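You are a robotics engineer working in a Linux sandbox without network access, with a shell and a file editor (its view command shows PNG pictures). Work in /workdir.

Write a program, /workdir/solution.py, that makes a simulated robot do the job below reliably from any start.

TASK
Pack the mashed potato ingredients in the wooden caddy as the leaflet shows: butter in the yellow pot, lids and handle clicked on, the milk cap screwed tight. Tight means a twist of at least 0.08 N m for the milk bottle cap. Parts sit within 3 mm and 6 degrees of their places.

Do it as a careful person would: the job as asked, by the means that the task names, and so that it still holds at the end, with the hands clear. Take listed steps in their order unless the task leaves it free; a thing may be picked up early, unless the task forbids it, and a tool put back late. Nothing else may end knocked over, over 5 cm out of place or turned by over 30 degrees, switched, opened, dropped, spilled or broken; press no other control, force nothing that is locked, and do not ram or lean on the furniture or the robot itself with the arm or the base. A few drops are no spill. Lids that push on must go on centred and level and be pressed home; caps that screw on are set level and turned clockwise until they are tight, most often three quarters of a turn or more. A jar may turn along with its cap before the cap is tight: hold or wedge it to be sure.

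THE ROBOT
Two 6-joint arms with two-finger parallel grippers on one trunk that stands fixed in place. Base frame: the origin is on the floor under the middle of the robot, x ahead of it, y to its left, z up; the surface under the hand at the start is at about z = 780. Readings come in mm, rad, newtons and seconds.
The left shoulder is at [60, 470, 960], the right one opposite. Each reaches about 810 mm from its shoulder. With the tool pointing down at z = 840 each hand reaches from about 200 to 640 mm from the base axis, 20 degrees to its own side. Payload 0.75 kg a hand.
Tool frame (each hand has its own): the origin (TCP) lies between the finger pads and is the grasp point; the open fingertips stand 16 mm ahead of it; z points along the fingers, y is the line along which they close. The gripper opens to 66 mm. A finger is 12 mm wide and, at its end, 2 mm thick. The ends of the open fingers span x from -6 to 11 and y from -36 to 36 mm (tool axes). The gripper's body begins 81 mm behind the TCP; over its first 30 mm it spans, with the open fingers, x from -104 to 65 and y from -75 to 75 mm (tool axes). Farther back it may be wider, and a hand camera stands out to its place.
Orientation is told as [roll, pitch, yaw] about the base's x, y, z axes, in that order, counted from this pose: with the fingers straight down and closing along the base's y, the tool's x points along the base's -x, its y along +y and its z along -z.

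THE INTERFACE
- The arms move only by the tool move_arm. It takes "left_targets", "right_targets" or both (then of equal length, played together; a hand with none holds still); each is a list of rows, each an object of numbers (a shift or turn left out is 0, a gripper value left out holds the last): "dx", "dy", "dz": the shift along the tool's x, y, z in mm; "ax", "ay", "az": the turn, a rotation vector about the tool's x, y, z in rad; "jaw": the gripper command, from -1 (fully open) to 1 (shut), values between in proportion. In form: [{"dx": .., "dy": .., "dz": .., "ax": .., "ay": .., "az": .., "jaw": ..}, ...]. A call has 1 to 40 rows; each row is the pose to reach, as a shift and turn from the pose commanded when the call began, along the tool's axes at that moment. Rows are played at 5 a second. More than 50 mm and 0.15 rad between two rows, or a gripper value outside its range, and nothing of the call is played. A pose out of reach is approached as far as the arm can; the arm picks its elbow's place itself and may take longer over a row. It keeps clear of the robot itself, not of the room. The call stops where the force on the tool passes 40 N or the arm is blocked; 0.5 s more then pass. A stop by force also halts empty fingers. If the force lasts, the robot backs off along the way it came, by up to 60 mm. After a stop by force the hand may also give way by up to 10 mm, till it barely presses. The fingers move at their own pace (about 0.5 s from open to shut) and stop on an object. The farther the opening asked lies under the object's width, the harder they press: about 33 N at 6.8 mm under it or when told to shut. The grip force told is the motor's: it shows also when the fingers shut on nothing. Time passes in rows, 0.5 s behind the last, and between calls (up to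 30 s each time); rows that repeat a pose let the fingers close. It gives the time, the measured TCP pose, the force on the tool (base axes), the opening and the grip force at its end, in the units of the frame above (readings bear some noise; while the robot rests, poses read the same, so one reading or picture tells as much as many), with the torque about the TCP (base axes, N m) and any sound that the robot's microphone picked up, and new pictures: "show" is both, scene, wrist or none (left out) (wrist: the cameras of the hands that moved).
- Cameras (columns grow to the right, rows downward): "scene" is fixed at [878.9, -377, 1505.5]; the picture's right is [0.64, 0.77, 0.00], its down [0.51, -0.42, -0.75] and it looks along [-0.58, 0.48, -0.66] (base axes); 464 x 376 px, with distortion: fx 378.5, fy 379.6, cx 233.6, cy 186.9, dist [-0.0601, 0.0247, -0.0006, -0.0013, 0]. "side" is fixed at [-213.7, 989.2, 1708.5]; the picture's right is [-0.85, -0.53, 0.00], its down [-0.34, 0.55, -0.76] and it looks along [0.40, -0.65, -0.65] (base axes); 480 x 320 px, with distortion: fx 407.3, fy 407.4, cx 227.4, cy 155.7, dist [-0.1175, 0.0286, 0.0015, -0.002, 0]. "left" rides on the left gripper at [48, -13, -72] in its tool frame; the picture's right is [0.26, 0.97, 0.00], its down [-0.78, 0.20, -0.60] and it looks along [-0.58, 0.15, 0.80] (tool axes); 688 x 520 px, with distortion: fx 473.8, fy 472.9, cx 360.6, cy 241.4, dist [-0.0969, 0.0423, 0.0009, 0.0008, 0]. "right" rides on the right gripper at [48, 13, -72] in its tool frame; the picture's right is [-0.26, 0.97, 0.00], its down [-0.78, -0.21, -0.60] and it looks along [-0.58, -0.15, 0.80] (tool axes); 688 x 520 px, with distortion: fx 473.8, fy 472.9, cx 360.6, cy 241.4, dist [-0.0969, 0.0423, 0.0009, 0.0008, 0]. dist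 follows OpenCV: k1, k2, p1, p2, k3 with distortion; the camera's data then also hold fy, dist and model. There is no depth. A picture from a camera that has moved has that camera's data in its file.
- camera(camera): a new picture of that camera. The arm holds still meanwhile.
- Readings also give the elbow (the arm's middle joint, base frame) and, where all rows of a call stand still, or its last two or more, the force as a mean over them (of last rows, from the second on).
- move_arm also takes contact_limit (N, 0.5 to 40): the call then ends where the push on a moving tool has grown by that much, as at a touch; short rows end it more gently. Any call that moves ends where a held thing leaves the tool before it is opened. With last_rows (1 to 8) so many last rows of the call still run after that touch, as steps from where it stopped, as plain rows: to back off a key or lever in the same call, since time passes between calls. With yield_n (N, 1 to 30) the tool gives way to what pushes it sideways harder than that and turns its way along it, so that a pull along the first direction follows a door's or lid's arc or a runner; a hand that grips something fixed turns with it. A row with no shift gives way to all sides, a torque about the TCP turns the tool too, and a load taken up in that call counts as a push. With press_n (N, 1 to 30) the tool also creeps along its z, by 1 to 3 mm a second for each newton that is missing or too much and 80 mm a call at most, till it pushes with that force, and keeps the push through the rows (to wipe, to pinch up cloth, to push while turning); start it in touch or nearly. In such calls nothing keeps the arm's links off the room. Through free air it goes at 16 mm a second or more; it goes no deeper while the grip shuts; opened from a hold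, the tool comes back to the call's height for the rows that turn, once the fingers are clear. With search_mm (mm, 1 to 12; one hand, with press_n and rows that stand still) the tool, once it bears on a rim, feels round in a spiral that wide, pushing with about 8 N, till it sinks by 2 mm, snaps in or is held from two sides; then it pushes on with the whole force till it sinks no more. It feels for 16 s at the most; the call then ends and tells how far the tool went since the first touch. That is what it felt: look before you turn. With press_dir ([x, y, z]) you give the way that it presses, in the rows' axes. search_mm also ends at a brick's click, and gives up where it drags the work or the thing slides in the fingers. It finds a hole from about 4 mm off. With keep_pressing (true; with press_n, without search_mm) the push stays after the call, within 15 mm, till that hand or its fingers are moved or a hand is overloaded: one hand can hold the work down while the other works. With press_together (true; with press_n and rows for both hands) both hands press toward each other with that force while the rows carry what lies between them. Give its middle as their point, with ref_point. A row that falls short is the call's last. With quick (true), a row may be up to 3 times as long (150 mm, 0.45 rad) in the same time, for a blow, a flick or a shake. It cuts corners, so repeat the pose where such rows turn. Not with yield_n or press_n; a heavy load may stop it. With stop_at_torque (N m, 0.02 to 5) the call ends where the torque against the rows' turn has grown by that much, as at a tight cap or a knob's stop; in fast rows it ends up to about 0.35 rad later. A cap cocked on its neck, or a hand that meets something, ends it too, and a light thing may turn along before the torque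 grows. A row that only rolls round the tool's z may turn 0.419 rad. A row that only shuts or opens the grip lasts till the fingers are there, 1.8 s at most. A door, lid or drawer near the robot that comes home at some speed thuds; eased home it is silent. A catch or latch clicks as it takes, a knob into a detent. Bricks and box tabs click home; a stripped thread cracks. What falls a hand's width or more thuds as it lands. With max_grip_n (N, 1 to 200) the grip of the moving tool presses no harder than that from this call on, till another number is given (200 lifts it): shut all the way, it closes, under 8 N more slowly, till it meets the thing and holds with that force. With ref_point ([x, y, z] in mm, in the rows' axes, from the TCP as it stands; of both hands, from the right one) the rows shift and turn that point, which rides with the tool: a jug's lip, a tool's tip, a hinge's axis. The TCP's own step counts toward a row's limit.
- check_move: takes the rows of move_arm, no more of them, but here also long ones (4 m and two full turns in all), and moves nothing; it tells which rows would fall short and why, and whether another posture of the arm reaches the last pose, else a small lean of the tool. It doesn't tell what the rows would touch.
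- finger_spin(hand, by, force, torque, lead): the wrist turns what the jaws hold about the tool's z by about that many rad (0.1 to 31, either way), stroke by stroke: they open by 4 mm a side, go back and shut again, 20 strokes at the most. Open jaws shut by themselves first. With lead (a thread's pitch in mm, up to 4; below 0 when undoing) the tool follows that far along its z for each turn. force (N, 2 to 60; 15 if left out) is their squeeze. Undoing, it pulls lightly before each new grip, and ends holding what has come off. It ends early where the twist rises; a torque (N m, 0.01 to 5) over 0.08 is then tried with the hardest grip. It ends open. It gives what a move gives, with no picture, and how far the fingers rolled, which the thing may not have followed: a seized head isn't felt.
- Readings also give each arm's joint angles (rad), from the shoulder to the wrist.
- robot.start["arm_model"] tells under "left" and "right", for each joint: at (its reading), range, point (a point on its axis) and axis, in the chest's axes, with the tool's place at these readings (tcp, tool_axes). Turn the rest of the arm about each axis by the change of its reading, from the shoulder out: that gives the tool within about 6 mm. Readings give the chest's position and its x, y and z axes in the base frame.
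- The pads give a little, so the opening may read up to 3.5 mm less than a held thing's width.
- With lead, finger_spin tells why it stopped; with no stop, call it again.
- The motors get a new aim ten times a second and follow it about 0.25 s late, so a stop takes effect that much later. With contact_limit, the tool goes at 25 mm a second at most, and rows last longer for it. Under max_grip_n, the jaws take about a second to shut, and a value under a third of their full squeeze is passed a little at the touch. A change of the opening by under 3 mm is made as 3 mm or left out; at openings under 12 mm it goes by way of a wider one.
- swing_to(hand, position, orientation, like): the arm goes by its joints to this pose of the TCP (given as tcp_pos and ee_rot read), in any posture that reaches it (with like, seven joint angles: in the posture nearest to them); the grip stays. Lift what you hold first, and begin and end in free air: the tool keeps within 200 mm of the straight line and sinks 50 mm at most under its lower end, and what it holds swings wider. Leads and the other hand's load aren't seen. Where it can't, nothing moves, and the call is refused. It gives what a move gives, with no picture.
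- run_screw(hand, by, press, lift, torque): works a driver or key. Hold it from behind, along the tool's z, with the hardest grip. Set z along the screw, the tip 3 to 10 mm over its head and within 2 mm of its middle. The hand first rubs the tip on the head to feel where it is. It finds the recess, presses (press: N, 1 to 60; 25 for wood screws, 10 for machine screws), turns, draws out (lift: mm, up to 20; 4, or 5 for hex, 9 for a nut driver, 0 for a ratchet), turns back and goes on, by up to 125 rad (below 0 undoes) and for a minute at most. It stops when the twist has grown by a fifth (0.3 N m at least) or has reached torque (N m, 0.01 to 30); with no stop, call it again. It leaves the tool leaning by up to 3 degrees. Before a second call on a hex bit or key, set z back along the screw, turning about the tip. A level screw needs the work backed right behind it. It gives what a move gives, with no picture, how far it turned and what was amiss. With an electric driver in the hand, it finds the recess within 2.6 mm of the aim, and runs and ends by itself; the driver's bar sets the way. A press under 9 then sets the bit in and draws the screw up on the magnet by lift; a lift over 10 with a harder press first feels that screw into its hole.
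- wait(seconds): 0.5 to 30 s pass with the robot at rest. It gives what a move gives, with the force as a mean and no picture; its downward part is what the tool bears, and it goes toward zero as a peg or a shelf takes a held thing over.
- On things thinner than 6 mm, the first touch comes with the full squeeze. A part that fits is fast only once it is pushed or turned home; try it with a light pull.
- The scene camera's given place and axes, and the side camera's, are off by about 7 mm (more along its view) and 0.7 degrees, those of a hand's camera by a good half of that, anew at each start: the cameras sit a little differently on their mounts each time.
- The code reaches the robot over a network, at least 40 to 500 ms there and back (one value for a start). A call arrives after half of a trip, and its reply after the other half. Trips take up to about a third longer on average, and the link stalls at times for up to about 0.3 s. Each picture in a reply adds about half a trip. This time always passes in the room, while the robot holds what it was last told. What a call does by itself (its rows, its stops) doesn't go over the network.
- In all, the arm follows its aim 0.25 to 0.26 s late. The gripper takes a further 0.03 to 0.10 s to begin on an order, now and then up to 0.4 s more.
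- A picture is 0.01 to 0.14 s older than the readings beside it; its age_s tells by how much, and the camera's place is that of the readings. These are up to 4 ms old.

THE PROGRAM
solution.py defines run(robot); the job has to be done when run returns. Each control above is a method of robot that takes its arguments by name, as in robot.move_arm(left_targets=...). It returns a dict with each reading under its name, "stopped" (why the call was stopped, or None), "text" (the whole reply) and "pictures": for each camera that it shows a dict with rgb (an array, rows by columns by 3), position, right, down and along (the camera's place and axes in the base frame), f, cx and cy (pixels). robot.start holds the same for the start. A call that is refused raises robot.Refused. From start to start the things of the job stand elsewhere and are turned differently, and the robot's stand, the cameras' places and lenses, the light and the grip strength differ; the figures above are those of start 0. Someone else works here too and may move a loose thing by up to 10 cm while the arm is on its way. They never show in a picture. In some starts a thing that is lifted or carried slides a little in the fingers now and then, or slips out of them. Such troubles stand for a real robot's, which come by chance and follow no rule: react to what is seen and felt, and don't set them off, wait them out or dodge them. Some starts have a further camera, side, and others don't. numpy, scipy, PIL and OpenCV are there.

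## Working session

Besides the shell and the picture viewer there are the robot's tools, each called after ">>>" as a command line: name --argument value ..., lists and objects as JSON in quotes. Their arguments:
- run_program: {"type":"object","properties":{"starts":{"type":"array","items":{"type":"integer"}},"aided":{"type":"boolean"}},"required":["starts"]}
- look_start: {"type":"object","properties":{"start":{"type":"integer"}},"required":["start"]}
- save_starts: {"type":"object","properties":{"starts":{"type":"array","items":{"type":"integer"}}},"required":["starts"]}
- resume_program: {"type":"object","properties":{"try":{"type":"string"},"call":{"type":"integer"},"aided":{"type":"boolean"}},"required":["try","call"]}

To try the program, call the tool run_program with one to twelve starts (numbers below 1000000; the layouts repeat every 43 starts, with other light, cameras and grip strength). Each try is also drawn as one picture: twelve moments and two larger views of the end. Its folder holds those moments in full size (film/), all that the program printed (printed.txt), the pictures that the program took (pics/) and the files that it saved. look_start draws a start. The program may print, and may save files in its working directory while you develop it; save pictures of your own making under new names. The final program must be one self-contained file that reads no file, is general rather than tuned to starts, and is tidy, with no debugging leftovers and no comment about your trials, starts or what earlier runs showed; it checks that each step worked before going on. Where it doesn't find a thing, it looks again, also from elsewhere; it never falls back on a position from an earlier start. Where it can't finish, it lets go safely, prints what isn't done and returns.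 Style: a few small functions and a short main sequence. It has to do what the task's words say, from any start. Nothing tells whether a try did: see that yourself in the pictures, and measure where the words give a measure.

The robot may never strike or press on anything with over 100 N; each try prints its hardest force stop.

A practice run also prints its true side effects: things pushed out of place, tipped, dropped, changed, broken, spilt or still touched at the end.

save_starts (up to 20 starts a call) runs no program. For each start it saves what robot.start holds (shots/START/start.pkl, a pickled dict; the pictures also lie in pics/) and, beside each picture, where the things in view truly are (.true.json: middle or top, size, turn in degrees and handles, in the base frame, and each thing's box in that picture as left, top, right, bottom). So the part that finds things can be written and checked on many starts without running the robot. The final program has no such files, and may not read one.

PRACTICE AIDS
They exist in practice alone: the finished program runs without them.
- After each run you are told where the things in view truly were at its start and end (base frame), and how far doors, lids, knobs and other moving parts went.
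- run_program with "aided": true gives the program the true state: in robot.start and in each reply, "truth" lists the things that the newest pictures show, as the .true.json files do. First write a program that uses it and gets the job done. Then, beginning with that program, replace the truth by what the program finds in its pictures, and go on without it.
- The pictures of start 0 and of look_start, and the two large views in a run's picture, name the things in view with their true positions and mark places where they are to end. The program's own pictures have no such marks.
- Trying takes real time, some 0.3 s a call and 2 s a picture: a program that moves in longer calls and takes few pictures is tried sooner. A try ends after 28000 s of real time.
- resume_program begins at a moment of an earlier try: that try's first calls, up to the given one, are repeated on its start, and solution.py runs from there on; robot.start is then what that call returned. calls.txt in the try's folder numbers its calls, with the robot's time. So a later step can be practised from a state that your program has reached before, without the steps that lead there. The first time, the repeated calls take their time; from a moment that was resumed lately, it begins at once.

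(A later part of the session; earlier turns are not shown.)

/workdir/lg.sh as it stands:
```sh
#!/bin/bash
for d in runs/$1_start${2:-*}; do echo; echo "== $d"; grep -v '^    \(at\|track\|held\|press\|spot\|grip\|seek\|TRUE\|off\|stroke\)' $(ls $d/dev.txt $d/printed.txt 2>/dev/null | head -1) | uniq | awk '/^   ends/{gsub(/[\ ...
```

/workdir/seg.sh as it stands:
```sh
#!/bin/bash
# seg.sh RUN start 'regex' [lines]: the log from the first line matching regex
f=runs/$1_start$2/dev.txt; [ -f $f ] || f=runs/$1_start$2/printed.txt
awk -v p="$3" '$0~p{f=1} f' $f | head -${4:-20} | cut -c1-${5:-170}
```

>>> run_program --starts '[10,11,17,19,23,24,26,28,29,68]' --aided true

```text
start 10: the program ran to its end; ended at 1999 s after 773 calls; force stops 0; side effects: none; picture: runs/043_start10/film.png
truly, at the start (base frame, mm): long divider middle [510.0, -280.0, 811.0], turned -90.0 degrees; short divider middle [465.0, -280.0, 811.0], turned -90.0 degrees; short divider middle [420.0, -280.0, 811.0], turned -90.0 degrees; garlic pot middle [308.0, 395.0, 820.0], turned 153.0 degrees; celery leaves pot middle [303.0, 290.0, 820.0], turned -90.0 degrees; cream cheese pot middle [303.0, 205.0, 820.0], turned -90.0 degrees; butter pot middle [403.0, 373.0, 820.0], turned 67.0 degrees; butter cube middle [393.0, 290.0, 804.0], turned -78.0 degrees; small milk bottle middle [313.0, -195.0, 837.0], turned -90.0 degrees; salt shaker middle [349.0, -466.0, 811.0], turned 82.0 degrees; pepper shaker middle [415.0, -466.0, 794.0], turned 0.0 degrees; purple pot lid middle [483.0, 290.0, 798.0], turned -90.0 degrees; green pot lid middle [393.0, 205.0, 798.0], turned -90.0 degrees; blue pot lid middle [483.0, 375.0, 798.0], turned -90.0 degrees; yellow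 pot lid middle [483.0, 205.0, 798.0], turned -90.0 degrees; milk bottle cap middle [298.0, -265.0, 799.0], turned -90.0 degrees
truly, at the end (base frame, mm): long divider middle [361.0, 4.0, 817.0], turned -90.0 degrees; short divider middle [362.0, -33.0, 817.0], turned -180.0 degrees; short divider middle [362.0, 40.0, 817.0], turned -180.0 degrees; garlic pot middle [325.0, 76.0, 826.0], turned 131.0 degrees; celery leaves pot middle [325.0, 2.0, 826.0], turned -93.0 degrees; cream cheese pot middle [399.0, 78.0, 826.0], turned -81.0 degrees; butter pot middle [398.0, 3.0, 826.0], turned 44.0 degrees; butter cube middle [399.0, 6.0, 826.0], turned -143.0 degrees; small milk bottle middle [399.0, -70.0, 843.0], turned 113.0 degrees; salt shaker middle [326.0, -54.0, 829.0], turned 166.0 degrees; pepper shaker middle [326.0, -88.0, 829.0], turned -70.0 degrees; purple pot lid middle [325.0, 76.0, 853.0], turned -120.0 degrees; green pot lid middle [325.0, 2.0, 854.0], turned -96.0 degrees; blue pot lid middle [399.0, 78.0, 853.0], turned -128.0 degrees; yellow pot lid middle [398.0, 3.0, 853.0], turned -106.0 degrees; milk bottle cap middle [399.0, -70.0, 885.0], turned -76.0 degrees
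The caddy is packed.
wall 3504 waited 3026 cpu 199 MB 309 calls 773

start 11: the program ran to its end; ended at 2086 s after 835 calls; force stops 0; side effects: none; picture: runs/043_start11/film.png
truly, at the start (base frame, mm): long divider middle [510.0, -280.0, 811.0], turned -90.0 degrees; short divider middle [465.0, -280.0, 811.0], turned -90.0 degrees; short divider middle [420.0, -280.0, 811.0], turned -90.0 degrees; garlic pot middle [303.0, 375.0, 820.0], turned -90.0 degrees; celery leaves pot middle [303.0, 290.0, 820.0], turned -90.0 degrees; cream cheese pot middle [303.0, 205.0, 820.0], turned -90.0 degrees; butter pot middle [393.0, 375.0, 820.0], turned -90.0 degrees; butter cube middle [393.0, 290.0, 804.0], turned -78.0 degrees; small milk bottle middle [313.0, -195.0, 837.0], turned -90.0 degrees; salt shaker middle [416.0, -167.0, 823.0], turned 128.0 degrees; pepper shaker middle [430.0, -469.0, 794.0], turned -179.0 degrees; purple pot lid middle [483.0, 290.0, 798.0], turned -90.0 degrees; green pot lid middle [393.0, 205.0, 798.0], turned -90.0 degrees; blue pot lid middle [483.0, 375.0, 798.0], turned -90.0 degrees; yellow pot lid middle [483.0, 205.0, 798.0], turned -90.0 degrees; milk bottle cap middle [298.0, -265.0, 799.0], turned -90.0 degrees
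truly, at the end (base frame, mm): long divider middle [364.0, 3.0, 817.0], turned -89.0 degrees; short divider middle [365.0, -34.0, 817.0], turned -179.0 degrees; short divider middle [365.0, 40.0, 817.0], turned -180.0 degrees; garlic pot middle [330.0, 76.0, 826.0], turned -115.0 degrees; celery leaves pot middle [330.0, 2.0, 826.0], turned -102.0 degrees; cream cheese pot middle [401.0, 76.0, 826.0], turned -84.0 degrees; butter pot middle [404.0, 4.0, 826.0], turned -115.0 degrees; butter cube middle [401.0, 3.0, 826.0], turned -154.0 degrees; small milk bottle middle [402.0, -72.0, 843.0], turned 45.0 degrees; salt shaker middle [328.0, -55.0, 829.0], turned 154.0 degrees; pepper shaker middle [329.0, -89.0, 829.0], turned 109.0 degrees; purple pot lid middle [330.0, 76.0, 853.0], turned -128.0 degrees; green pot lid middle [330.0, 2.0, 853.0], turned -93.0 degrees; blue pot lid middle [401.0, 76.0, 853.0], turned -130.0 degrees; yellow pot lid middle [404.0, 4.0, 853.0], turned -102.0 degrees; milk bottle cap middle [402.0, -72.0, 885.0], turned -144.0 degrees
The caddy is packed.
wall 3618 waited 3217 cpu 178 MB 308 calls 835

start 17: the program ran to its end; ended at 1959 s after 704 calls; force stops 0; side effects: none; picture: runs/043_start17/film.png
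truly, at the start (base frame, mm): long divider middle [610.0, -280.0, 811.0], turned -90.0 degrees; short divider middle [565.0, -280.0, 811.0], turned -90.0 degrees; short divider middle [520.0, -280.0, 811.0], turned -90.0 degrees; garlic pot middle [383.0, 402.0, 820.0], turned 155.0 degrees; celery leaves pot middle [403.0, 290.0, 820.0], turned -90.0 degrees; cream cheese pot middle [403.0, 205.0, 820.0], turned -90.0 degrees; butter pot middle [485.0, 389.0, 820.0], turned -128.0 degrees; butter cube middle [493.0, 290.0, 804.0], turned -78.0 degrees; small milk bottle middle [413.0, -195.0, 837.0], turned -90.0 degrees; salt shaker middle [480.0, -174.0, 823.0], turned -88.0 degrees; pepper shaker middle [458.0, -382.0, 823.0], turned -90.0 degrees; purple pot lid middle [583.0, 290.0, 798.0], turned -90.0 degrees; green pot lid middle [493.0, 205.0, 798.0], turned -90.0 degrees; blue pot lid middle [586.0, 391.0, 798.0], turned -30.0 degrees; yellow pot lid middle [583.0, 205.0, 798.0], turned -90.0 degrees; milk bottle cap middle [398.0, -265.0, 799.0], turned -90.0 degrees
truly, at the end (base frame, mm): long divider middle [466.0, 1.0, 817.0], turned -87.0 degrees; short divider middle [469.0, -36.0, 817.0], turned -177.0 degrees; short divider middle [465.0, 38.0, 817.0], turned -178.0 degrees; garlic pot middle [428.0, 73.0, 826.0], turned 126.0 degrees; celery leaves pot middle [429.0, -2.0, 826.0], turned -119.0 degrees; cream cheese pot middle [501.0, 76.0, 826.0], turned -83.0 degrees; butter pot middle [505.0, 1.0, 826.0], turned -113.0 degrees; butter cube middle [504.0, 4.0, 826.0], turned -56.0 degrees; small milk bottle middle [506.0, -71.0, 843.0], turned 149.0 degrees; salt shaker middle [432.0, -58.0, 829.0], turned -50.0 degrees; pepper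 shaker middle [434.0, -91.0, 829.0], turned -24.0 degrees; purple pot lid middle [428.0, 73.0, 853.0], turned -127.0 degrees; green pot lid middle [429.0, -2.0, 853.0], turned -129.0 degrees; blue pot lid middle [501.0, 76.0, 853.0], turned -20.0 degrees; yellow pot lid middle [505.0, 1.0, 853.0], turned -75.0 degrees; milk bottle cap middle [506.0, -71.0, 885.0], turned -65.0 degrees
The caddy is packed.
wall 3396 waited 2938 cpu 190 MB 305 calls 704

start 19: the program ran to its end; ended at 2095 s after 770 calls; force stops 0; side effects: none; picture: runs/043_start19/film.png
truly, at the start (base frame, mm): long divider middle [560.0, -330.0, 811.0], turned -90.0 degrees; short divider middle [515.0, -330.0, 811.0], turned -90.0 degrees; short divider middle [470.0, -330.0, 811.0], turned -90.0 degrees; garlic pot middle [332.0, 340.0, 820.0], turned 142.0 degrees; celery leaves pot middle [353.0, 240.0, 820.0], turned -90.0 degrees; cream cheese pot middle [353.0, 155.0, 820.0], turned -90.0 degrees; butter pot middle [429.0, 334.0, 820.0], turned 25.0 degrees; butter cube middle [443.0, 240.0, 804.0], turned -78.0 degrees; small milk bottle middle [363.0, -245.0, 837.0], turned -90.0 degrees; salt shaker middle [408.0, -370.0, 823.0], turned -90.0 degrees; pepper shaker middle [492.0, -492.0, 811.0], turned 165.0 degrees; purple pot lid middle [533.0, 240.0, 798.0], turned -90.0 degrees; green pot lid middle [443.0, 155.0, 798.0], turned -90.0 degrees; blue pot lid middle [533.0, 325.0, 798.0], turned -90.0 degrees; yellow pot lid middle [533.0, 155.0, 798.0], turned -90.0 degrees; milk bottle cap middle [348.0, -315.0, 799.0], turned -90.0 degrees
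truly, at the end (base frame, mm): long divider middle [415.0, -46.0, 817.0], turned -90.0 degrees; short divider middle [416.0, -84.0, 817.0], turned -180.0 degrees; short divider middle [415.0, -10.0, 817.0], turned -180.0 degrees; garlic pot middle [379.0, 24.0, 826.0], turned 129.0 degrees; celery leaves pot middle [379.0, -48.0, 826.0], turned -124.0 degrees; cream cheese pot middle [453.0, 28.0, 826.0], turned -83.0 degrees; butter pot middle [452.0, -47.0, 826.0], turned -47.0 degrees; butter cube middle [451.0, -43.0, 826.0], turned -149.0 degrees; small milk bottle middle [453.0, -121.0, 843.0], turned 54.0 degrees; salt shaker middle [379.0, -105.0, 829.0], turned -9.0 degrees; pepper shaker middle [380.0, -139.0, 829.0], turned -115.0 degrees; purple pot lid middle [379.0, 24.0, 853.0], turned -124.0 degrees; green pot lid middle [379.0, -48.0, 853.0], turned -101.0 degrees; blue pot lid middle [453.0, 28.0, 853.0], turned -112.0 degrees; yellow pot lid middle [452.0, -47.0, 853.0], turned -129.0 degrees; milk bottle cap middle [453.0, -121.0, 885.0], turned -142.0 degrees
The caddy is packed.
wall 3574 waited 3146 cpu 169 MB 310 calls 770

start 23: the program ran to its end; ended at 2053 s after 735 calls; force stops 0; side effects: none; picture: runs/043_start23/film.png
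truly, at the start (base frame, mm): long divider middle [510.0, -180.0, 811.0], turned -90.0 degrees; short divider middle [465.0, -180.0, 811.0], turned -90.0 degrees; short divider middle [420.0, -180.0, 811.0], turned -90.0 degrees; garlic pot middle [271.0, 468.0, 820.0], turned 117.0 degrees; celery leaves pot middle [303.0, 390.0, 820.0], turned -90.0 degrees; cream cheese pot middle [386.0, 519.0, 820.0], turned 5.0 degrees; butter pot middle [415.0, 450.0, 820.0], turned -2.0 degrees; butter cube middle [393.0, 390.0, 804.0], turned -78.0 degrees; small milk bottle middle [313.0, -95.0, 837.0], turned -90.0 degrees; salt shaker middle [358.0, -220.0, 823.0], turned -90.0 degrees; pepper shaker middle [334.0, -355.0, 811.0], turned 95.0 degrees; purple pot lid middle [483.0, 390.0, 798.0], turned -90.0 degrees; green pot lid middle [393.0, 305.0, 798.0], turned -90.0 degrees; blue pot lid middle [483.0, 475.0, 798.0], turned -90.0 degrees; yellow pot lid middle [483.0, 305.0, 798.0], turned -90.0 degrees; milk bottle cap middle [298.0, -165.0, 799.0], turned -90.0 degrees
truly, at the end (base frame, mm): long divider middle [362.0, 103.0, 817.0], turned -89.0 degrees; short divider middle [363.0, 66.0, 817.0], turned -179.0 degrees; short divider middle [362.0, 140.0, 817.0], turned 1.0 degrees; garlic pot middle [326.0, 177.0, 826.0], turned 74.0 degrees; celery leaves pot middle [326.0, 101.0, 826.0], turned -109.0 degrees; cream cheese pot middle [400.0, 178.0, 826.0], turned -51.0 degrees; butter pot middle [400.0, 103.0, 826.0], turned -36.0 degrees; butter cube middle [398.0, 107.0, 826.0], turned -150.0 degrees; small milk bottle middle [400.0, 28.0, 843.0], turned -164.0 degrees; salt shaker middle [326.0, 46.0, 829.0], turned -63.0 degrees; pepper shaker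 middle [327.0, 12.0, 829.0], turned 145.0 degrees; purple pot lid middle [326.0, 177.0, 853.0], turned -120.0 degrees; green pot lid middle [326.0, 101.0, 853.0], turned -139.0 degrees; blue pot lid middle [400.0, 178.0, 853.0], turned -142.0 degrees; yellow pot lid middle [400.0, 103.0, 853.0], turned -8.0 degrees; milk bottle cap middle [400.0, 28.0, 885.0], turned 69.0 degrees
The caddy is packed.
wall 3302 waited 2938 cpu 152 MB 304 calls 735

start 24: the program ran to its end; ended at 2106 s after 769 calls; force stops 0; side effects: none; picture: runs/043_start24/film.png
truly, at the start (base frame, mm): long divider middle [610.0, -330.0, 811.0], turned -90.0 degrees; short divider middle [565.0, -330.0, 811.0], turned -90.0 degrees; short divider middle [520.0, -330.0, 811.0], turned -90.0 degrees; garlic pot middle [403.0, 325.0, 820.0], turned -90.0 degrees; celery leaves pot middle [403.0, 240.0, 820.0], turned -90.0 degrees; cream cheese pot middle [403.0, 155.0, 820.0], turned -90.0 degrees; butter pot middle [470.0, 332.0, 820.0], turned 168.0 degrees; butter cube middle [493.0, 240.0, 804.0], turned -78.0 degrees; small milk bottle middle [413.0, -245.0, 837.0], turned -90.0 degrees; salt shaker middle [458.0, -370.0, 823.0], turned -90.0 degrees; pepper shaker middle [450.0, -490.0, 811.0], turned 39.0 degrees; purple pot lid middle [583.0, 240.0, 798.0], turned -90.0 degrees; green pot lid middle [493.0, 155.0, 798.0], turned -90.0 degrees; blue pot lid middle [550.0, 332.0, 798.0], turned -96.0 degrees; yellow pot lid middle [583.0, 155.0, 798.0], turned -90.0 degrees; milk bottle cap middle [398.0, -315.0, 799.0], turned -90.0 degrees
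truly, at the end (base frame, mm): long divider middle [467.0, -43.0, 817.0], turned -89.0 degrees; short divider middle [468.0, -80.0, 817.0], turned -179.0 degrees; short divider middle [466.0, -6.0, 817.0], turned -179.0 degrees; garlic pot middle [428.0, 30.0, 826.0], turned -114.0 degrees; celery leaves pot middle [431.0, -45.0, 826.0], turned -152.0 degrees; cream cheese pot middle [503.0, 31.0, 826.0], turned -121.0 degrees; butter pot middle [504.0, -43.0, 826.0], turned 98.0 degrees; butter cube middle [503.0, -39.0, 826.0], turned -134.0 degrees; small milk bottle middle [507.0, -116.0, 843.0], turned 36.0 degrees; salt shaker middle [432.0, -100.0, 829.0], turned 84.0 degrees; pepper shaker middle [433.0, -135.0, 829.0], turned 141.0 degrees; purple pot lid middle [428.0, 30.0, 853.0], turned -114.0 degrees; green pot lid middle [431.0, -45.0, 853.0], turned -110.0 degrees; blue pot lid middle [503.0, 31.0, 853.0], turned -149.0 degrees; yellow pot lid middle [504.0, -43.0, 853.0], turned -43.0 degrees; milk bottle cap middle [507.0, -116.0, 885.0], turned -151.0 degrees
The caddy is packed.
wall 3745 waited 3272 cpu 197 MB 304 calls 769

start 26: the program ran to its end; ended at 1936 s after 798 calls; force stops 0; side effects: none; picture: runs/043_start26/film.png
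truly, at the start (base frame, mm): long divider middle [610.0, -230.0, 811.0], turned -90.0 degrees; short divider middle [565.0, -230.0, 811.0], turned -90.0 degrees; short divider middle [520.0, -230.0, 811.0], turned -90.0 degrees; garlic pot middle [382.0, 451.0, 820.0], turned -144.0 degrees; celery leaves pot middle [403.0, 340.0, 820.0], turned -90.0 degrees; cream cheese pot middle [403.0, 255.0, 820.0], turned -90.0 degrees; butter pot middle [498.0, 446.0, 820.0], turned -75.0 degrees; butter cube middle [493.0, 340.0, 804.0], turned -78.0 degrees; small milk bottle middle [413.0, -145.0, 837.0], turned -90.0 degrees; salt shaker middle [458.0, -270.0, 823.0], turned -90.0 degrees; pepper shaker middle [458.0, -332.0, 823.0], turned -90.0 degrees; purple pot lid middle [583.0, 340.0, 798.0], turned -90.0 degrees; green pot lid middle [493.0, 255.0, 798.0], turned -90.0 degrees; blue pot lid middle [596.0, 479.0, 796.0], turned 163.0 degrees; yellow pot lid middle [583.0, 255.0, 798.0], turned -90.0 degrees; milk bottle cap middle [398.0, -215.0, 799.0], turned -90.0 degrees
truly, at the end (base frame, mm): long divider middle [463.0, 53.0, 817.0], turned -89.0 degrees; short divider middle [465.0, 16.0, 817.0], turned -179.0 degrees; short divider middle [463.0, 89.0, 817.0], turned 1.0 degrees; garlic pot middle [425.0, 125.0, 826.0], turned 176.0 degrees; celery leaves pot middle [427.0, 51.0, 826.0], turned -107.0 degrees; cream cheese pot middle [499.0, 127.0, 826.0], turned -107.0 degrees; butter pot middle [501.0, 53.0, 826.0], turned -107.0 degrees; butter cube middle [501.0, 53.0, 826.0], turned -133.0 degrees; small milk bottle middle [503.0, -19.0, 843.0], turned -138.0 degrees; salt shaker middle [428.0, -6.0, 829.0], turned -34.0 degrees; pepper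 shaker middle [430.0, -40.0, 829.0], turned -36.0 degrees; purple pot lid middle [425.0, 125.0, 853.0], turned -120.0 degrees; green pot lid middle [427.0, 51.0, 853.0], turned -124.0 degrees; blue pot lid middle [499.0, 127.0, 853.0], turned 43.0 degrees; yellow pot lid middle [501.0, 53.0, 853.0], turned -116.0 degrees; milk bottle cap middle [503.0, -19.0, 885.0], turned 97.0 degrees
The caddy is packed.
wall 3399 waited 2918 cpu 195 MB 308 calls 798

start 28: the program ran to its end; ended at 1975 s after 752 calls; force stops 0; side effects: none; picture: runs/043_start28/film.png
truly, at the start (base frame, mm): long divider middle [510.0, -330.0, 811.0], turned -90.0 degrees; short divider middle [465.0, -330.0, 811.0], turned -90.0 degrees; short divider middle [420.0, -330.0, 811.0], turned -90.0 degrees; garlic pot middle [318.0, 348.0, 820.0], turned 43.0 degrees; celery leaves pot middle [303.0, 240.0, 820.0], turned -90.0 degrees; cream cheese pot middle [303.0, 155.0, 820.0], turned -90.0 degrees; butter pot middle [405.0, 338.0, 820.0], turned -11.0 degrees; butter cube middle [393.0, 240.0, 804.0], turned -78.0 degrees; small milk bottle middle [313.0, -245.0, 837.0], turned -90.0 degrees; salt shaker middle [404.0, -495.0, 811.0], turned 84.0 degrees; pepper shaker middle [358.0, -432.0, 823.0], turned -90.0 degrees; purple pot lid middle [483.0, 240.0, 798.0], turned -90.0 degrees; green pot lid middle [393.0, 155.0, 798.0], turned -90.0 degrees; blue pot lid middle [483.0, 325.0, 798.0], turned -90.0 degrees; yellow pot lid middle [483.0, 155.0, 798.0], turned -90.0 degrees; milk bottle cap middle [298.0, -508.0, 787.0], turned -126.0 degrees
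truly, at the end (base frame, mm): long divider middle [367.0, -48.0, 817.0], turned -90.0 degrees; short divider middle [368.0, -85.0, 817.0], turned -180.0 degrees; short divider middle [368.0, -11.0, 817.0], turned -180.0 degrees; garlic pot middle [331.0, 24.0, 826.0], turned 33.0 degrees; celery leaves pot middle [331.0, -49.0, 826.0], turned -99.0 degrees; cream cheese pot middle [405.0, 25.0, 826.0], turned -90.0 degrees; butter pot middle [405.0, -48.0, 826.0], turned 9.0 degrees; butter cube middle [402.0, -44.0, 826.0], turned -60.0 degrees; small milk bottle middle [405.0, -122.0, 843.0], turned -41.0 degrees; salt shaker middle [331.0, -106.0, 829.0], turned 175.0 degrees; pepper shaker middle [332.0, -139.0, 829.0], turned -27.0 degrees; purple pot lid middle [331.0, 24.0, 853.0], turned -112.0 degrees; green pot lid middle [331.0, -49.0, 853.0], turned -124.0 degrees; blue pot lid middle [405.0, 25.0, 853.0], turned -144.0 degrees; yellow pot lid middle [405.0, -48.0, 853.0], turned -116.0 degrees; milk bottle cap middle [405.0, -122.0, 885.0], turned 173.0 degrees
The caddy is packed.
wall 3483 waited 3072 cpu 167 MB 304 calls 752

start 29: the program ran to its end; ended at 2514 s after 939 calls; force stops 1, the hardest at 40 N; side effects: none; picture: runs/043_start29/film.png
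truly, at the start (base frame, mm): long divider middle [510.0, -330.0, 811.0], turned -90.0 degrees; short divider middle [465.0, -330.0, 811.0], turned -90.0 degrees; short divider middle [420.0, -330.0, 811.0], turned -90.0 degrees; garlic pot middle [280.0, 355.0, 820.0], turned 22.0 degrees; celery leaves pot middle [303.0, 240.0, 820.0], turned -90.0 degrees; cream cheese pot middle [303.0, 155.0, 820.0], turned -90.0 degrees; butter pot middle [385.0, 360.0, 820.0], turned -53.0 degrees; butter cube middle [393.0, 240.0, 804.0], turned -78.0 degrees; small milk bottle middle [313.0, -245.0, 837.0], turned -90.0 degrees; salt shaker middle [447.0, -526.0, 794.0], turned -178.0 degrees; pepper shaker middle [371.0, -494.0, 811.0], turned 164.0 degrees; purple pot lid middle [483.0, 240.0, 798.0], turned -90.0 degrees; green pot lid middle [393.0, 155.0, 798.0], turned -90.0 degrees; blue pot lid middle [490.0, 355.0, 798.0], turned 173.0 degrees; yellow pot lid middle [483.0, 155.0, 798.0], turned -90.0 degrees; milk bottle cap middle [298.0, -315.0, 799.0], turned -90.0 degrees
truly, at the end (base frame, mm): long divider middle [364.0, -71.0, 817.0], turned -86.0 degrees; short divider middle [367.0, -107.0, 817.0], turned -176.0 degrees; short divider middle [362.0, -34.0, 817.0], turned -176.0 degrees; garlic pot middle [331.0, -9.0, 826.0], turned -1.0 degrees; celery leaves pot middle [327.0, -83.0, 826.0], turned -95.0 degrees; cream cheese pot middle [397.0, 12.0, 826.0], turned -84.0 degrees; butter pot middle [400.0, -62.0, 826.0], turned -27.0 degrees; butter cube middle [400.0, -63.0, 826.0], turned -58.0 degrees; small milk bottle middle [313.0, -245.0, 837.0], turned -90.0 degrees; salt shaker middle [447.0, -526.0, 794.0], turned -178.0 degrees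; pepper shaker middle [371.0, -494.0, 811.0], turned 164.0 degrees; purple pot lid middle [314.0, 28.0, 826.0], turned 174.0 degrees; green pot lid middle [327.0, -83.0, 853.0], turned -87.0 degrees; blue pot lid middle [397.0, 12.0, 853.0], turned 162.0 degrees; yellow pot lid middle [400.0, -62.0, 853.0], turned -109.0 degrees; milk bottle cap middle [298.0, -315.0, 799.0], turned -90.0 degrees
Given up: the purple lid does not come to sit in its place. Not packed: purple lid, milk bottle, milk cap, salt, pepper, salt top, pepper top, handle
wall 3821 waited 3381 cpu 225 MB 305 calls 939

start 68: the program ran to its end; ended at 2087 s after 887 calls; force stops 0; side effects: none; picture: runs/043_start68/film.png
truly, at the start (base frame, mm): long divider middle [610.0, -230.0, 811.0], turned -90.0 degrees; short divider middle [565.0, -230.0, 811.0], turned -90.0 degrees; short divider middle [520.0, -230.0, 811.0], turned -90.0 degrees; garlic pot middle [380.0, 439.0, 820.0], turned -11.0 degrees; celery leaves pot middle [403.0, 340.0, 820.0], turned -90.0 degrees; cream cheese pot middle [403.0, 255.0, 820.0], turned -90.0 degrees; butter pot middle [481.0, 452.0, 820.0], turned -123.0 degrees; butter cube middle [493.0, 340.0, 804.0], turned -78.0 degrees; small milk bottle middle [413.0, -145.0, 837.0], turned -90.0 degrees; salt shaker middle [458.0, -270.0, 823.0], turned -90.0 degrees; pepper shaker middle [358.0, -422.0, 794.0], turned -3.0 degrees; purple pot lid middle [583.0, 340.0, 798.0], turned -90.0 degrees; green pot lid middle [493.0, 255.0, 798.0], turned -90.0 degrees; blue pot lid middle [572.0, 446.0, 798.0], turned -33.0 degrees; yellow pot lid middle [583.0, 255.0, 798.0], turned -90.0 degrees; milk bottle cap middle [398.0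, -215.0, 799.0], turned -90.0 degrees
truly, at the end (base frame, mm): long divider middle [469.0, 52.0, 817.0], turned -90.0 degrees; short divider middle [470.0, 14.0, 817.0], turned -180.0 degrees; short divider middle [469.0, 88.0, 817.0], turned 0.0 degrees; garlic pot middle [432.0, 125.0, 826.0], turned -48.0 degrees; celery leaves pot middle [432.0, 49.0, 826.0], turned -123.0 degrees; cream cheese pot middle [508.0, 125.0, 826.0], turned -120.0 degrees; butter pot middle [506.0, 51.0, 826.0], turned 175.0 degrees; small milk bottle middle [509.0, -23.0, 843.0], turned -138.0 degrees; salt shaker middle [432.0, -6.0, 829.0], turned -44.0 degrees; pepper shaker middle [433.0, -40.0, 829.0], turned -172.0 degrees; purple pot lid middle [432.0, 125.0, 853.0], turned -120.0 degrees; green pot lid middle [432.0, 49.0, 853.0], turned -129.0 degrees; blue pot lid middle [508.0, 125.0, 853.0], turned -113.0 degrees; yellow pot lid middle [506.0, 51.0, 853.0], turned -119.0 degrees; milk bottle cap middle [509.0, -23.0, 885.0], turned 91.0 degrees; shaker top middle [433.0, -40.0, 861.0], turned -77.0 degrees
The caddy is packed.
wall 3475 waited 3019 cpu 189 MB 309 calls 887
```

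```bash
cd /workdir
./lg.sh 043 29 80 | tail -32; ./seg.sh 043 29 '^purple lid left' 60 | cut -c1-200
```

```text
== runs/043_start29

long divider right 0.23 tilt 0 t223 call 63 (-1|-2,44|-2,44) (1|-0,18|-1,26) (0|0,15|-1,14) (0|1,-0|0,-0)
left short divider right 0.26 tilt 5 t361 call 107 (-2|2,59|2,58) (-2|-1,30|-0,29) (1|-1,20|0,30) (-1|3,19|2,18) (1|-1,3|0,2)
right short divider right 0.24 tilt 5 t533 call 159 (-2|-0,56|0,55) (1|-0,29|-1,30) (2|-1,19|1,30) (0|-0,17|0,14) (0|-0,0|0,-0)
yellow pot left 0.37 tilt 20 t695 call 209
green pot left 0.08 tilt 10 t760 call 235
blue pot left 0.02 tilt 5 t814 call 260
purple pot left 0.00 tilt 0 t863 call 282
butter left 0.36 tilt 20 t909 call 302
    buttered True
yellow lid left 0.36 tilt 20 t950 call 320
green lid left 0.23 tilt 10 t1006 call 346
blue lid left 0.19 tilt 0 t1062 call 374
purple lid left 0.17 tilt 0 t1130 call 407
  ! the purple lid does not snap home
purple lid left 0.21 tilt 0 t1221 call 452
  ! the left hand was stopped: stopped in row 3 (left hand): the held thing left the tool; the commanded pose is now the measured one
  ! the purple lid is not to be seen
Given up: the purple lid does not come to sit in its place. Not packed: purple lid, milk bottle, milk cap, salt, pepper, salt top, pepper top, handle
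wall 3821 waited 3381 cpu 225 MB 305 calls 939
purple lid left True cost 0.17 tilt 0 t1130 call 407
    spot purple lid q0.83 n74 [0.0 0.6 0.4 0.0 -0.2 -0.0]
    grip [-2.2 3.1 -4.9 -0.2 -0.8 0.2] F [4.6 -0.1 8.6] gap 55.4 
    track caddy q0.76 n336 [-0.3 0.3 -0.2 -0.2 -0.3 -0.1]
    held purple lid q0.45 n67 [0.8 0.1 1.2 0.3 -0.3 -0.1]
    held purple lid q0.95 n66 [3.1 0.9 -0.3 -0.7 -1.9 -0.2]
    spot purple pot q0.61 n68 [-8.7 10.2 0.0 0.1 0.0 0.0]
    at 11 [-0.5 0.4 10.1 -0.0 0.0 0.0] F [1.3 -1.6 -0.4] gap 55.4 
    at 0 [2.7 -0.8 8.7 -0.5 -0.5 -0.0] F [-1.5 1.9 6.4] gap 55.4 
    press 8 
    press 14 
    press 19 
    track caddy q0.73 n416 [0.0 -0.2 0.2 0.0 0.1 0.0]
    spot purple lid q0.64 n71 [-0.3 -0.0 2.9 -0.0 -0.0 0.0]
    press 20 
    press 26 
Trying again: the purple lid does not snap home
    track caddy q0.73 n716 [0.0 -0.0 0.1 0.2 -0.0 0.0]
purple lid left True cost 0.21 tilt 0 t1221 call 452
    spot purple lid q0.53 n68 [-0.7 -5.6 -0.3 -0.0 -0.0 -0.0]
    grip [-1.1 -1.2 -8.6 0.7 -0.5 0.0] F [-1.3 -0.6 10.5] gap 55.1 stops so far: 1, the hardest at 40 N
Trying again: the left hand was stopped: stopped in row 3 (left hand): the held thing left the tool; the commanded pose is now the measured one
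    track caddy q0.38 n719 [-0.6 0.3 0.2 0.1 0.1 3.0]
    track caddy q0.39 n748 [0.1 -10.5 0.5 -0.0 0.1 2.9]
    track caddy q0.64 n693 [1.1 -23.1 -0.1 0.1 0.2 3.0]
    seek purple lid 0.40 [-44.7 46.2 56.7 0.3]
    seek purple lid 0.37 [-39.3 66.8 56.7 0.3]
    seek purple lid 0.33 [-46.5 56.5 55.9 0.1]
Trying again: the purple lid is not to be seen
    track caddy q0.69 n718 [0.6 -0.8 -0.4 -0.1 -0.1 0.0]
    seek purple lid 0.39 [-44.1 46.1 56.2 0.4]
    seek purple lid 0.37 [-39.4 67.2 55.6 0.2]
    seek purple lid 0.33 [-61.9 111.4 -0.2 0.4]
Trying again: the purple lid is not to be seen
    track caddy q0.70 n710 [-0.1 0.2 0.2 0.0 0.0 -0.1]
    seek purple lid 0.39 [-43.9 46.3 56.3 0.2]
    seek purple lid 0.38 [-39.8 67.1 56.3 0.1]
    seek purple lid 0.32 [-62.1 111.5 -0.2 0.2]
Trying again: the purple lid is not to be seen
    track caddy q0.70 n711 [0.0 -0.1 0.0 -0.1 -0.0 0.0]
    seek purple lid 0.40 [-39.9 48.1 54.9 0.4]
    seek purple lid 0.37 [-43.4 42.6 54.9 0.1]
    seek purple lid 0.34 [-61.2 111.7 -0.3 0.4]
Trying again: the purple lid is not to be seen
    track caddy q0.69 n711 [-0.1 0.0 0.0 0.1 0.0 -0.0]
    seek purple lid 0.40 [-43.7 46.0 55.6 0.4]
    seek purple lid 0.37 [-43.6 43.0 55.5 0.0]
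    seek purple lid 0.34 [-61.3 105.5 5.3 0.2]
Trying again: the purple lid is not to be seen
    track caddy q0.69 n707 [0.1 0.0 -0.3 -0.0 -0.0 0.0]
    seek purple lid 0.40 [-44.7 46.0 56.5 0.4]
    seek purple lid 0.37 [-44.8 42.5 54.9 0.4]
    seek purple lid 0.34 [-62.4 111.0 -0.1 0.3]
Trying again: the purple lid is not to be seen
    track caddy q0.69 n714 [0.1 0.0 0.0 0.0 -0.0 0.0]
    seek purple lid 0.41 [-44.3 45.8 56.0 0.3]
    seek purple lid 0.38 [-43.4 44.6 55.3 0.1]
    seek purple lid 0.34 [-62.3 111.0 0.2 0.2]
Trying again: the purple lid is not to be seen
    track caddy q0.69 n710 [-0.1 0.2 -0.0 0.0 -0.0 -0.0]
```

```bash
cd /workdir && for s in 10 11 17 19 23 24 26 28 68; do echo "== $s"; grep -E "Trying|False" runs/043_start$s/dev.txt | cut -c1-150; grep -c ends runs/043_start$s/dev.txt; grep -E "off " runs/043_start$s/dev.txt | awk '{gsub(/[\[\]]/,""); n=NF; d=sqrt($(n-2)^2+$(n-1)^2); if (d>1.9 && $2!="butter") printf "%s %s %.1f; ", $2,$3,d} END{print ""}'; grep stroke runs/043_start$s/dev.txt | awk '{printf "%s ", $6} END{print ""}';  grep press runs/043_start$s/dev.txt | grep snap| awk '{printf "%s ", $2} END{print ""}'; done
```

```text
== 10
Trying again: the blue pot is not where it was, or out of reach
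18
green lid 2.2; milk cap 2.3; 
-0.00 0.04 0.01 0.18 0.12 0.21 0.26 
14 20 19 14 14 8 26 
== 11
18
yellow lid 2.0; green lid 2.6; green lid 1.9; purple lid 2.6; purple lid 3.1; yellow lid 2.2; yellow lid 2.7; yellow lid 2.6; yellow lid 1.9; purple lid 2.4; purple lid 2.5; yellow lid 2.4; 
0.03 0.03 -0.01 0.13 0.23 
14 19 8 8 14 8 19 
== 17
23
yellow lid 2.1; milk bottle 2.3; 
0.06 0.06 0.01 0.06 0.16 0.10 0.23 0.13 
14 8 19 8 14 14 23 
== 19
Trying again: the blue pot is not where it was, or out of reach
20
purple pot 1.9; purple lid 2.4; 
0.04 0.08 0.01 0.17 0.23 
14 19 14 19 19 20 14 
== 23
left short divider right False cost 0.16 tilt 5 t357 call 101
Trying again: the yellow lid is not where it was, or out of reach
18

0.06 0.04 0.10 0.05 0.02 0.05 0.15 0.17 
14 19 14 14 14 14 19 
== 24
Trying again: the right hand was stopped: stopped in row 6 (right hand): the held thing left the tool; the commanded pose is now the measured one
23
purple lid 2.2; 
-0.00 -0.00 0.02 0.18 0.13 
8 19 8 14 14 8 14 
== 26
left short divider right False cost 0.18 tilt 0 t346 call 107
21
milk bottle 2.1; milk cap 3.0; green lid 2.2; 
-0.04 0.06 0.08 0.05 0.11 0.06 0.13 0.17 
8 19 8 8 14 20 19 
== 28
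Trying again: the purple pot is not where it was, or out of reach
20
milk bottle 2.0; 
0.02 0.01 0.04 0.17 0.10 0.11 0.15 0.17 
19 19 14 19 19 14 19 
== 68
left short divider right False cost 0.19 tilt 0 t330 call 102
Trying again: the purple pot is not where it was, or out of reach
18
milk cap 2.0; blue lid 2.0; milk cap 2.1; milk cap 3.5; milk cap 3.0; milk cap 3.0; milk cap 3.6; milk cap 2.8; milk cap 2.8; milk cap 3.2; milk cap 2.3; milk cap 2.4; 
0.04 0.04 0.10 0.12 0.02 0.01 0.23 0.31 
14 20 14 8 20 19 19 
```

```bash
cd /workdir && ls && wc -l src/*.py
```

```text
__pycache__
an2.py
an3.py
ba.py
ba009.pkl
bu.py
build.sh
ca.py
cad.py
cad0.pkl
cad1.pkl
cb.py
cc.pkl
cc.py
cc2.py
ck.py
cl.py
col.py
cov.py
cs.py
devlog.py
dv.py
e.py
e1.py
e2.py
e_.py
eng.py
explore.py
fi.py
fing.pkl
fing.py
fing2.py
fp.py
fr.py
hw.py
hw2.py
id.py
kerr.pkl
kerr.py
kfit.py
kin0.py
lg.sh
lib.py
loadlog.py
m1.py
m2.py
m3.py
mem.log
mont.py
off.py
p2.py
p3.py
p4.py
p5.py
pics
pl.py
plot.py
q1.py
q2.py
q3.py
rc.py
rp.py
runs
s1.py
s2.py
seg.sh
shots
sl.py
sl2.pkl
sl2.py
sl3.py
sl4.py
sn.py
solution.py
sp.py
sp2.py
sp3.py
src
start0
t_a.py
t_b.py
t_c.py
t_d.py
t_e.py
t_h.py
t_id.py
t_k.py
t_survey.py
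t_tmp.py
t_trim.py
tr.py
tri.py
v
z1.py
  239 src/a_geom.py
  229 src/b_model.py
  201 src/c_view.py
  217 src/d_arm.py
  182 src/e_find.py
  174 src/f_move.py
   58 src/g_survey.py
   90 src/h_grip.py
  170 src/i_carry.py
  197 src/j_fit.py
  155 src/k_pack.py
 1912 total
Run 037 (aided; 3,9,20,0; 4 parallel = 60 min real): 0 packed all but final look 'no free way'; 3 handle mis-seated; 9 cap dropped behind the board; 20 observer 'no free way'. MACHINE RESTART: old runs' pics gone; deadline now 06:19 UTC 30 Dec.
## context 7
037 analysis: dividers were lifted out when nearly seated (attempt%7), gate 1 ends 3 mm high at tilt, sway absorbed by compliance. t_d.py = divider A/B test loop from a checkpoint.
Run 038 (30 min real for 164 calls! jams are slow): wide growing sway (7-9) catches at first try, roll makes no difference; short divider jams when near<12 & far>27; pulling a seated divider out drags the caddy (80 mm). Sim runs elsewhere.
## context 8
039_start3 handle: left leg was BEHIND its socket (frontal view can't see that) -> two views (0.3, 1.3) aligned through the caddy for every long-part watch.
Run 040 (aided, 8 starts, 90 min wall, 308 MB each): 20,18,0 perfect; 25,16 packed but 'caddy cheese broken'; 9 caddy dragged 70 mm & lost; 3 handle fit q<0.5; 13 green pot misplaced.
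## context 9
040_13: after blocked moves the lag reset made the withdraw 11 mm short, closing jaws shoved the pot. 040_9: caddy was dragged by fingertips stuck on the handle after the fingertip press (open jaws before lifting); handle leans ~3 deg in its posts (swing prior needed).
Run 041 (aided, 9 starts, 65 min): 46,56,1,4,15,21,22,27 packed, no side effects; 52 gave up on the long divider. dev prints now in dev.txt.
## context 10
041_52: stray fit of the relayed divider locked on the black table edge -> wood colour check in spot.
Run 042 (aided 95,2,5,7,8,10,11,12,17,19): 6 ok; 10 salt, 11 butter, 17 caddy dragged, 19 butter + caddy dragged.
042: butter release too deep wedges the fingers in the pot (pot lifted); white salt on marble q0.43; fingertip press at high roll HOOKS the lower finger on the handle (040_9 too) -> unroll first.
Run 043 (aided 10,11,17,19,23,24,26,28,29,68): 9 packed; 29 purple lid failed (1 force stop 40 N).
```

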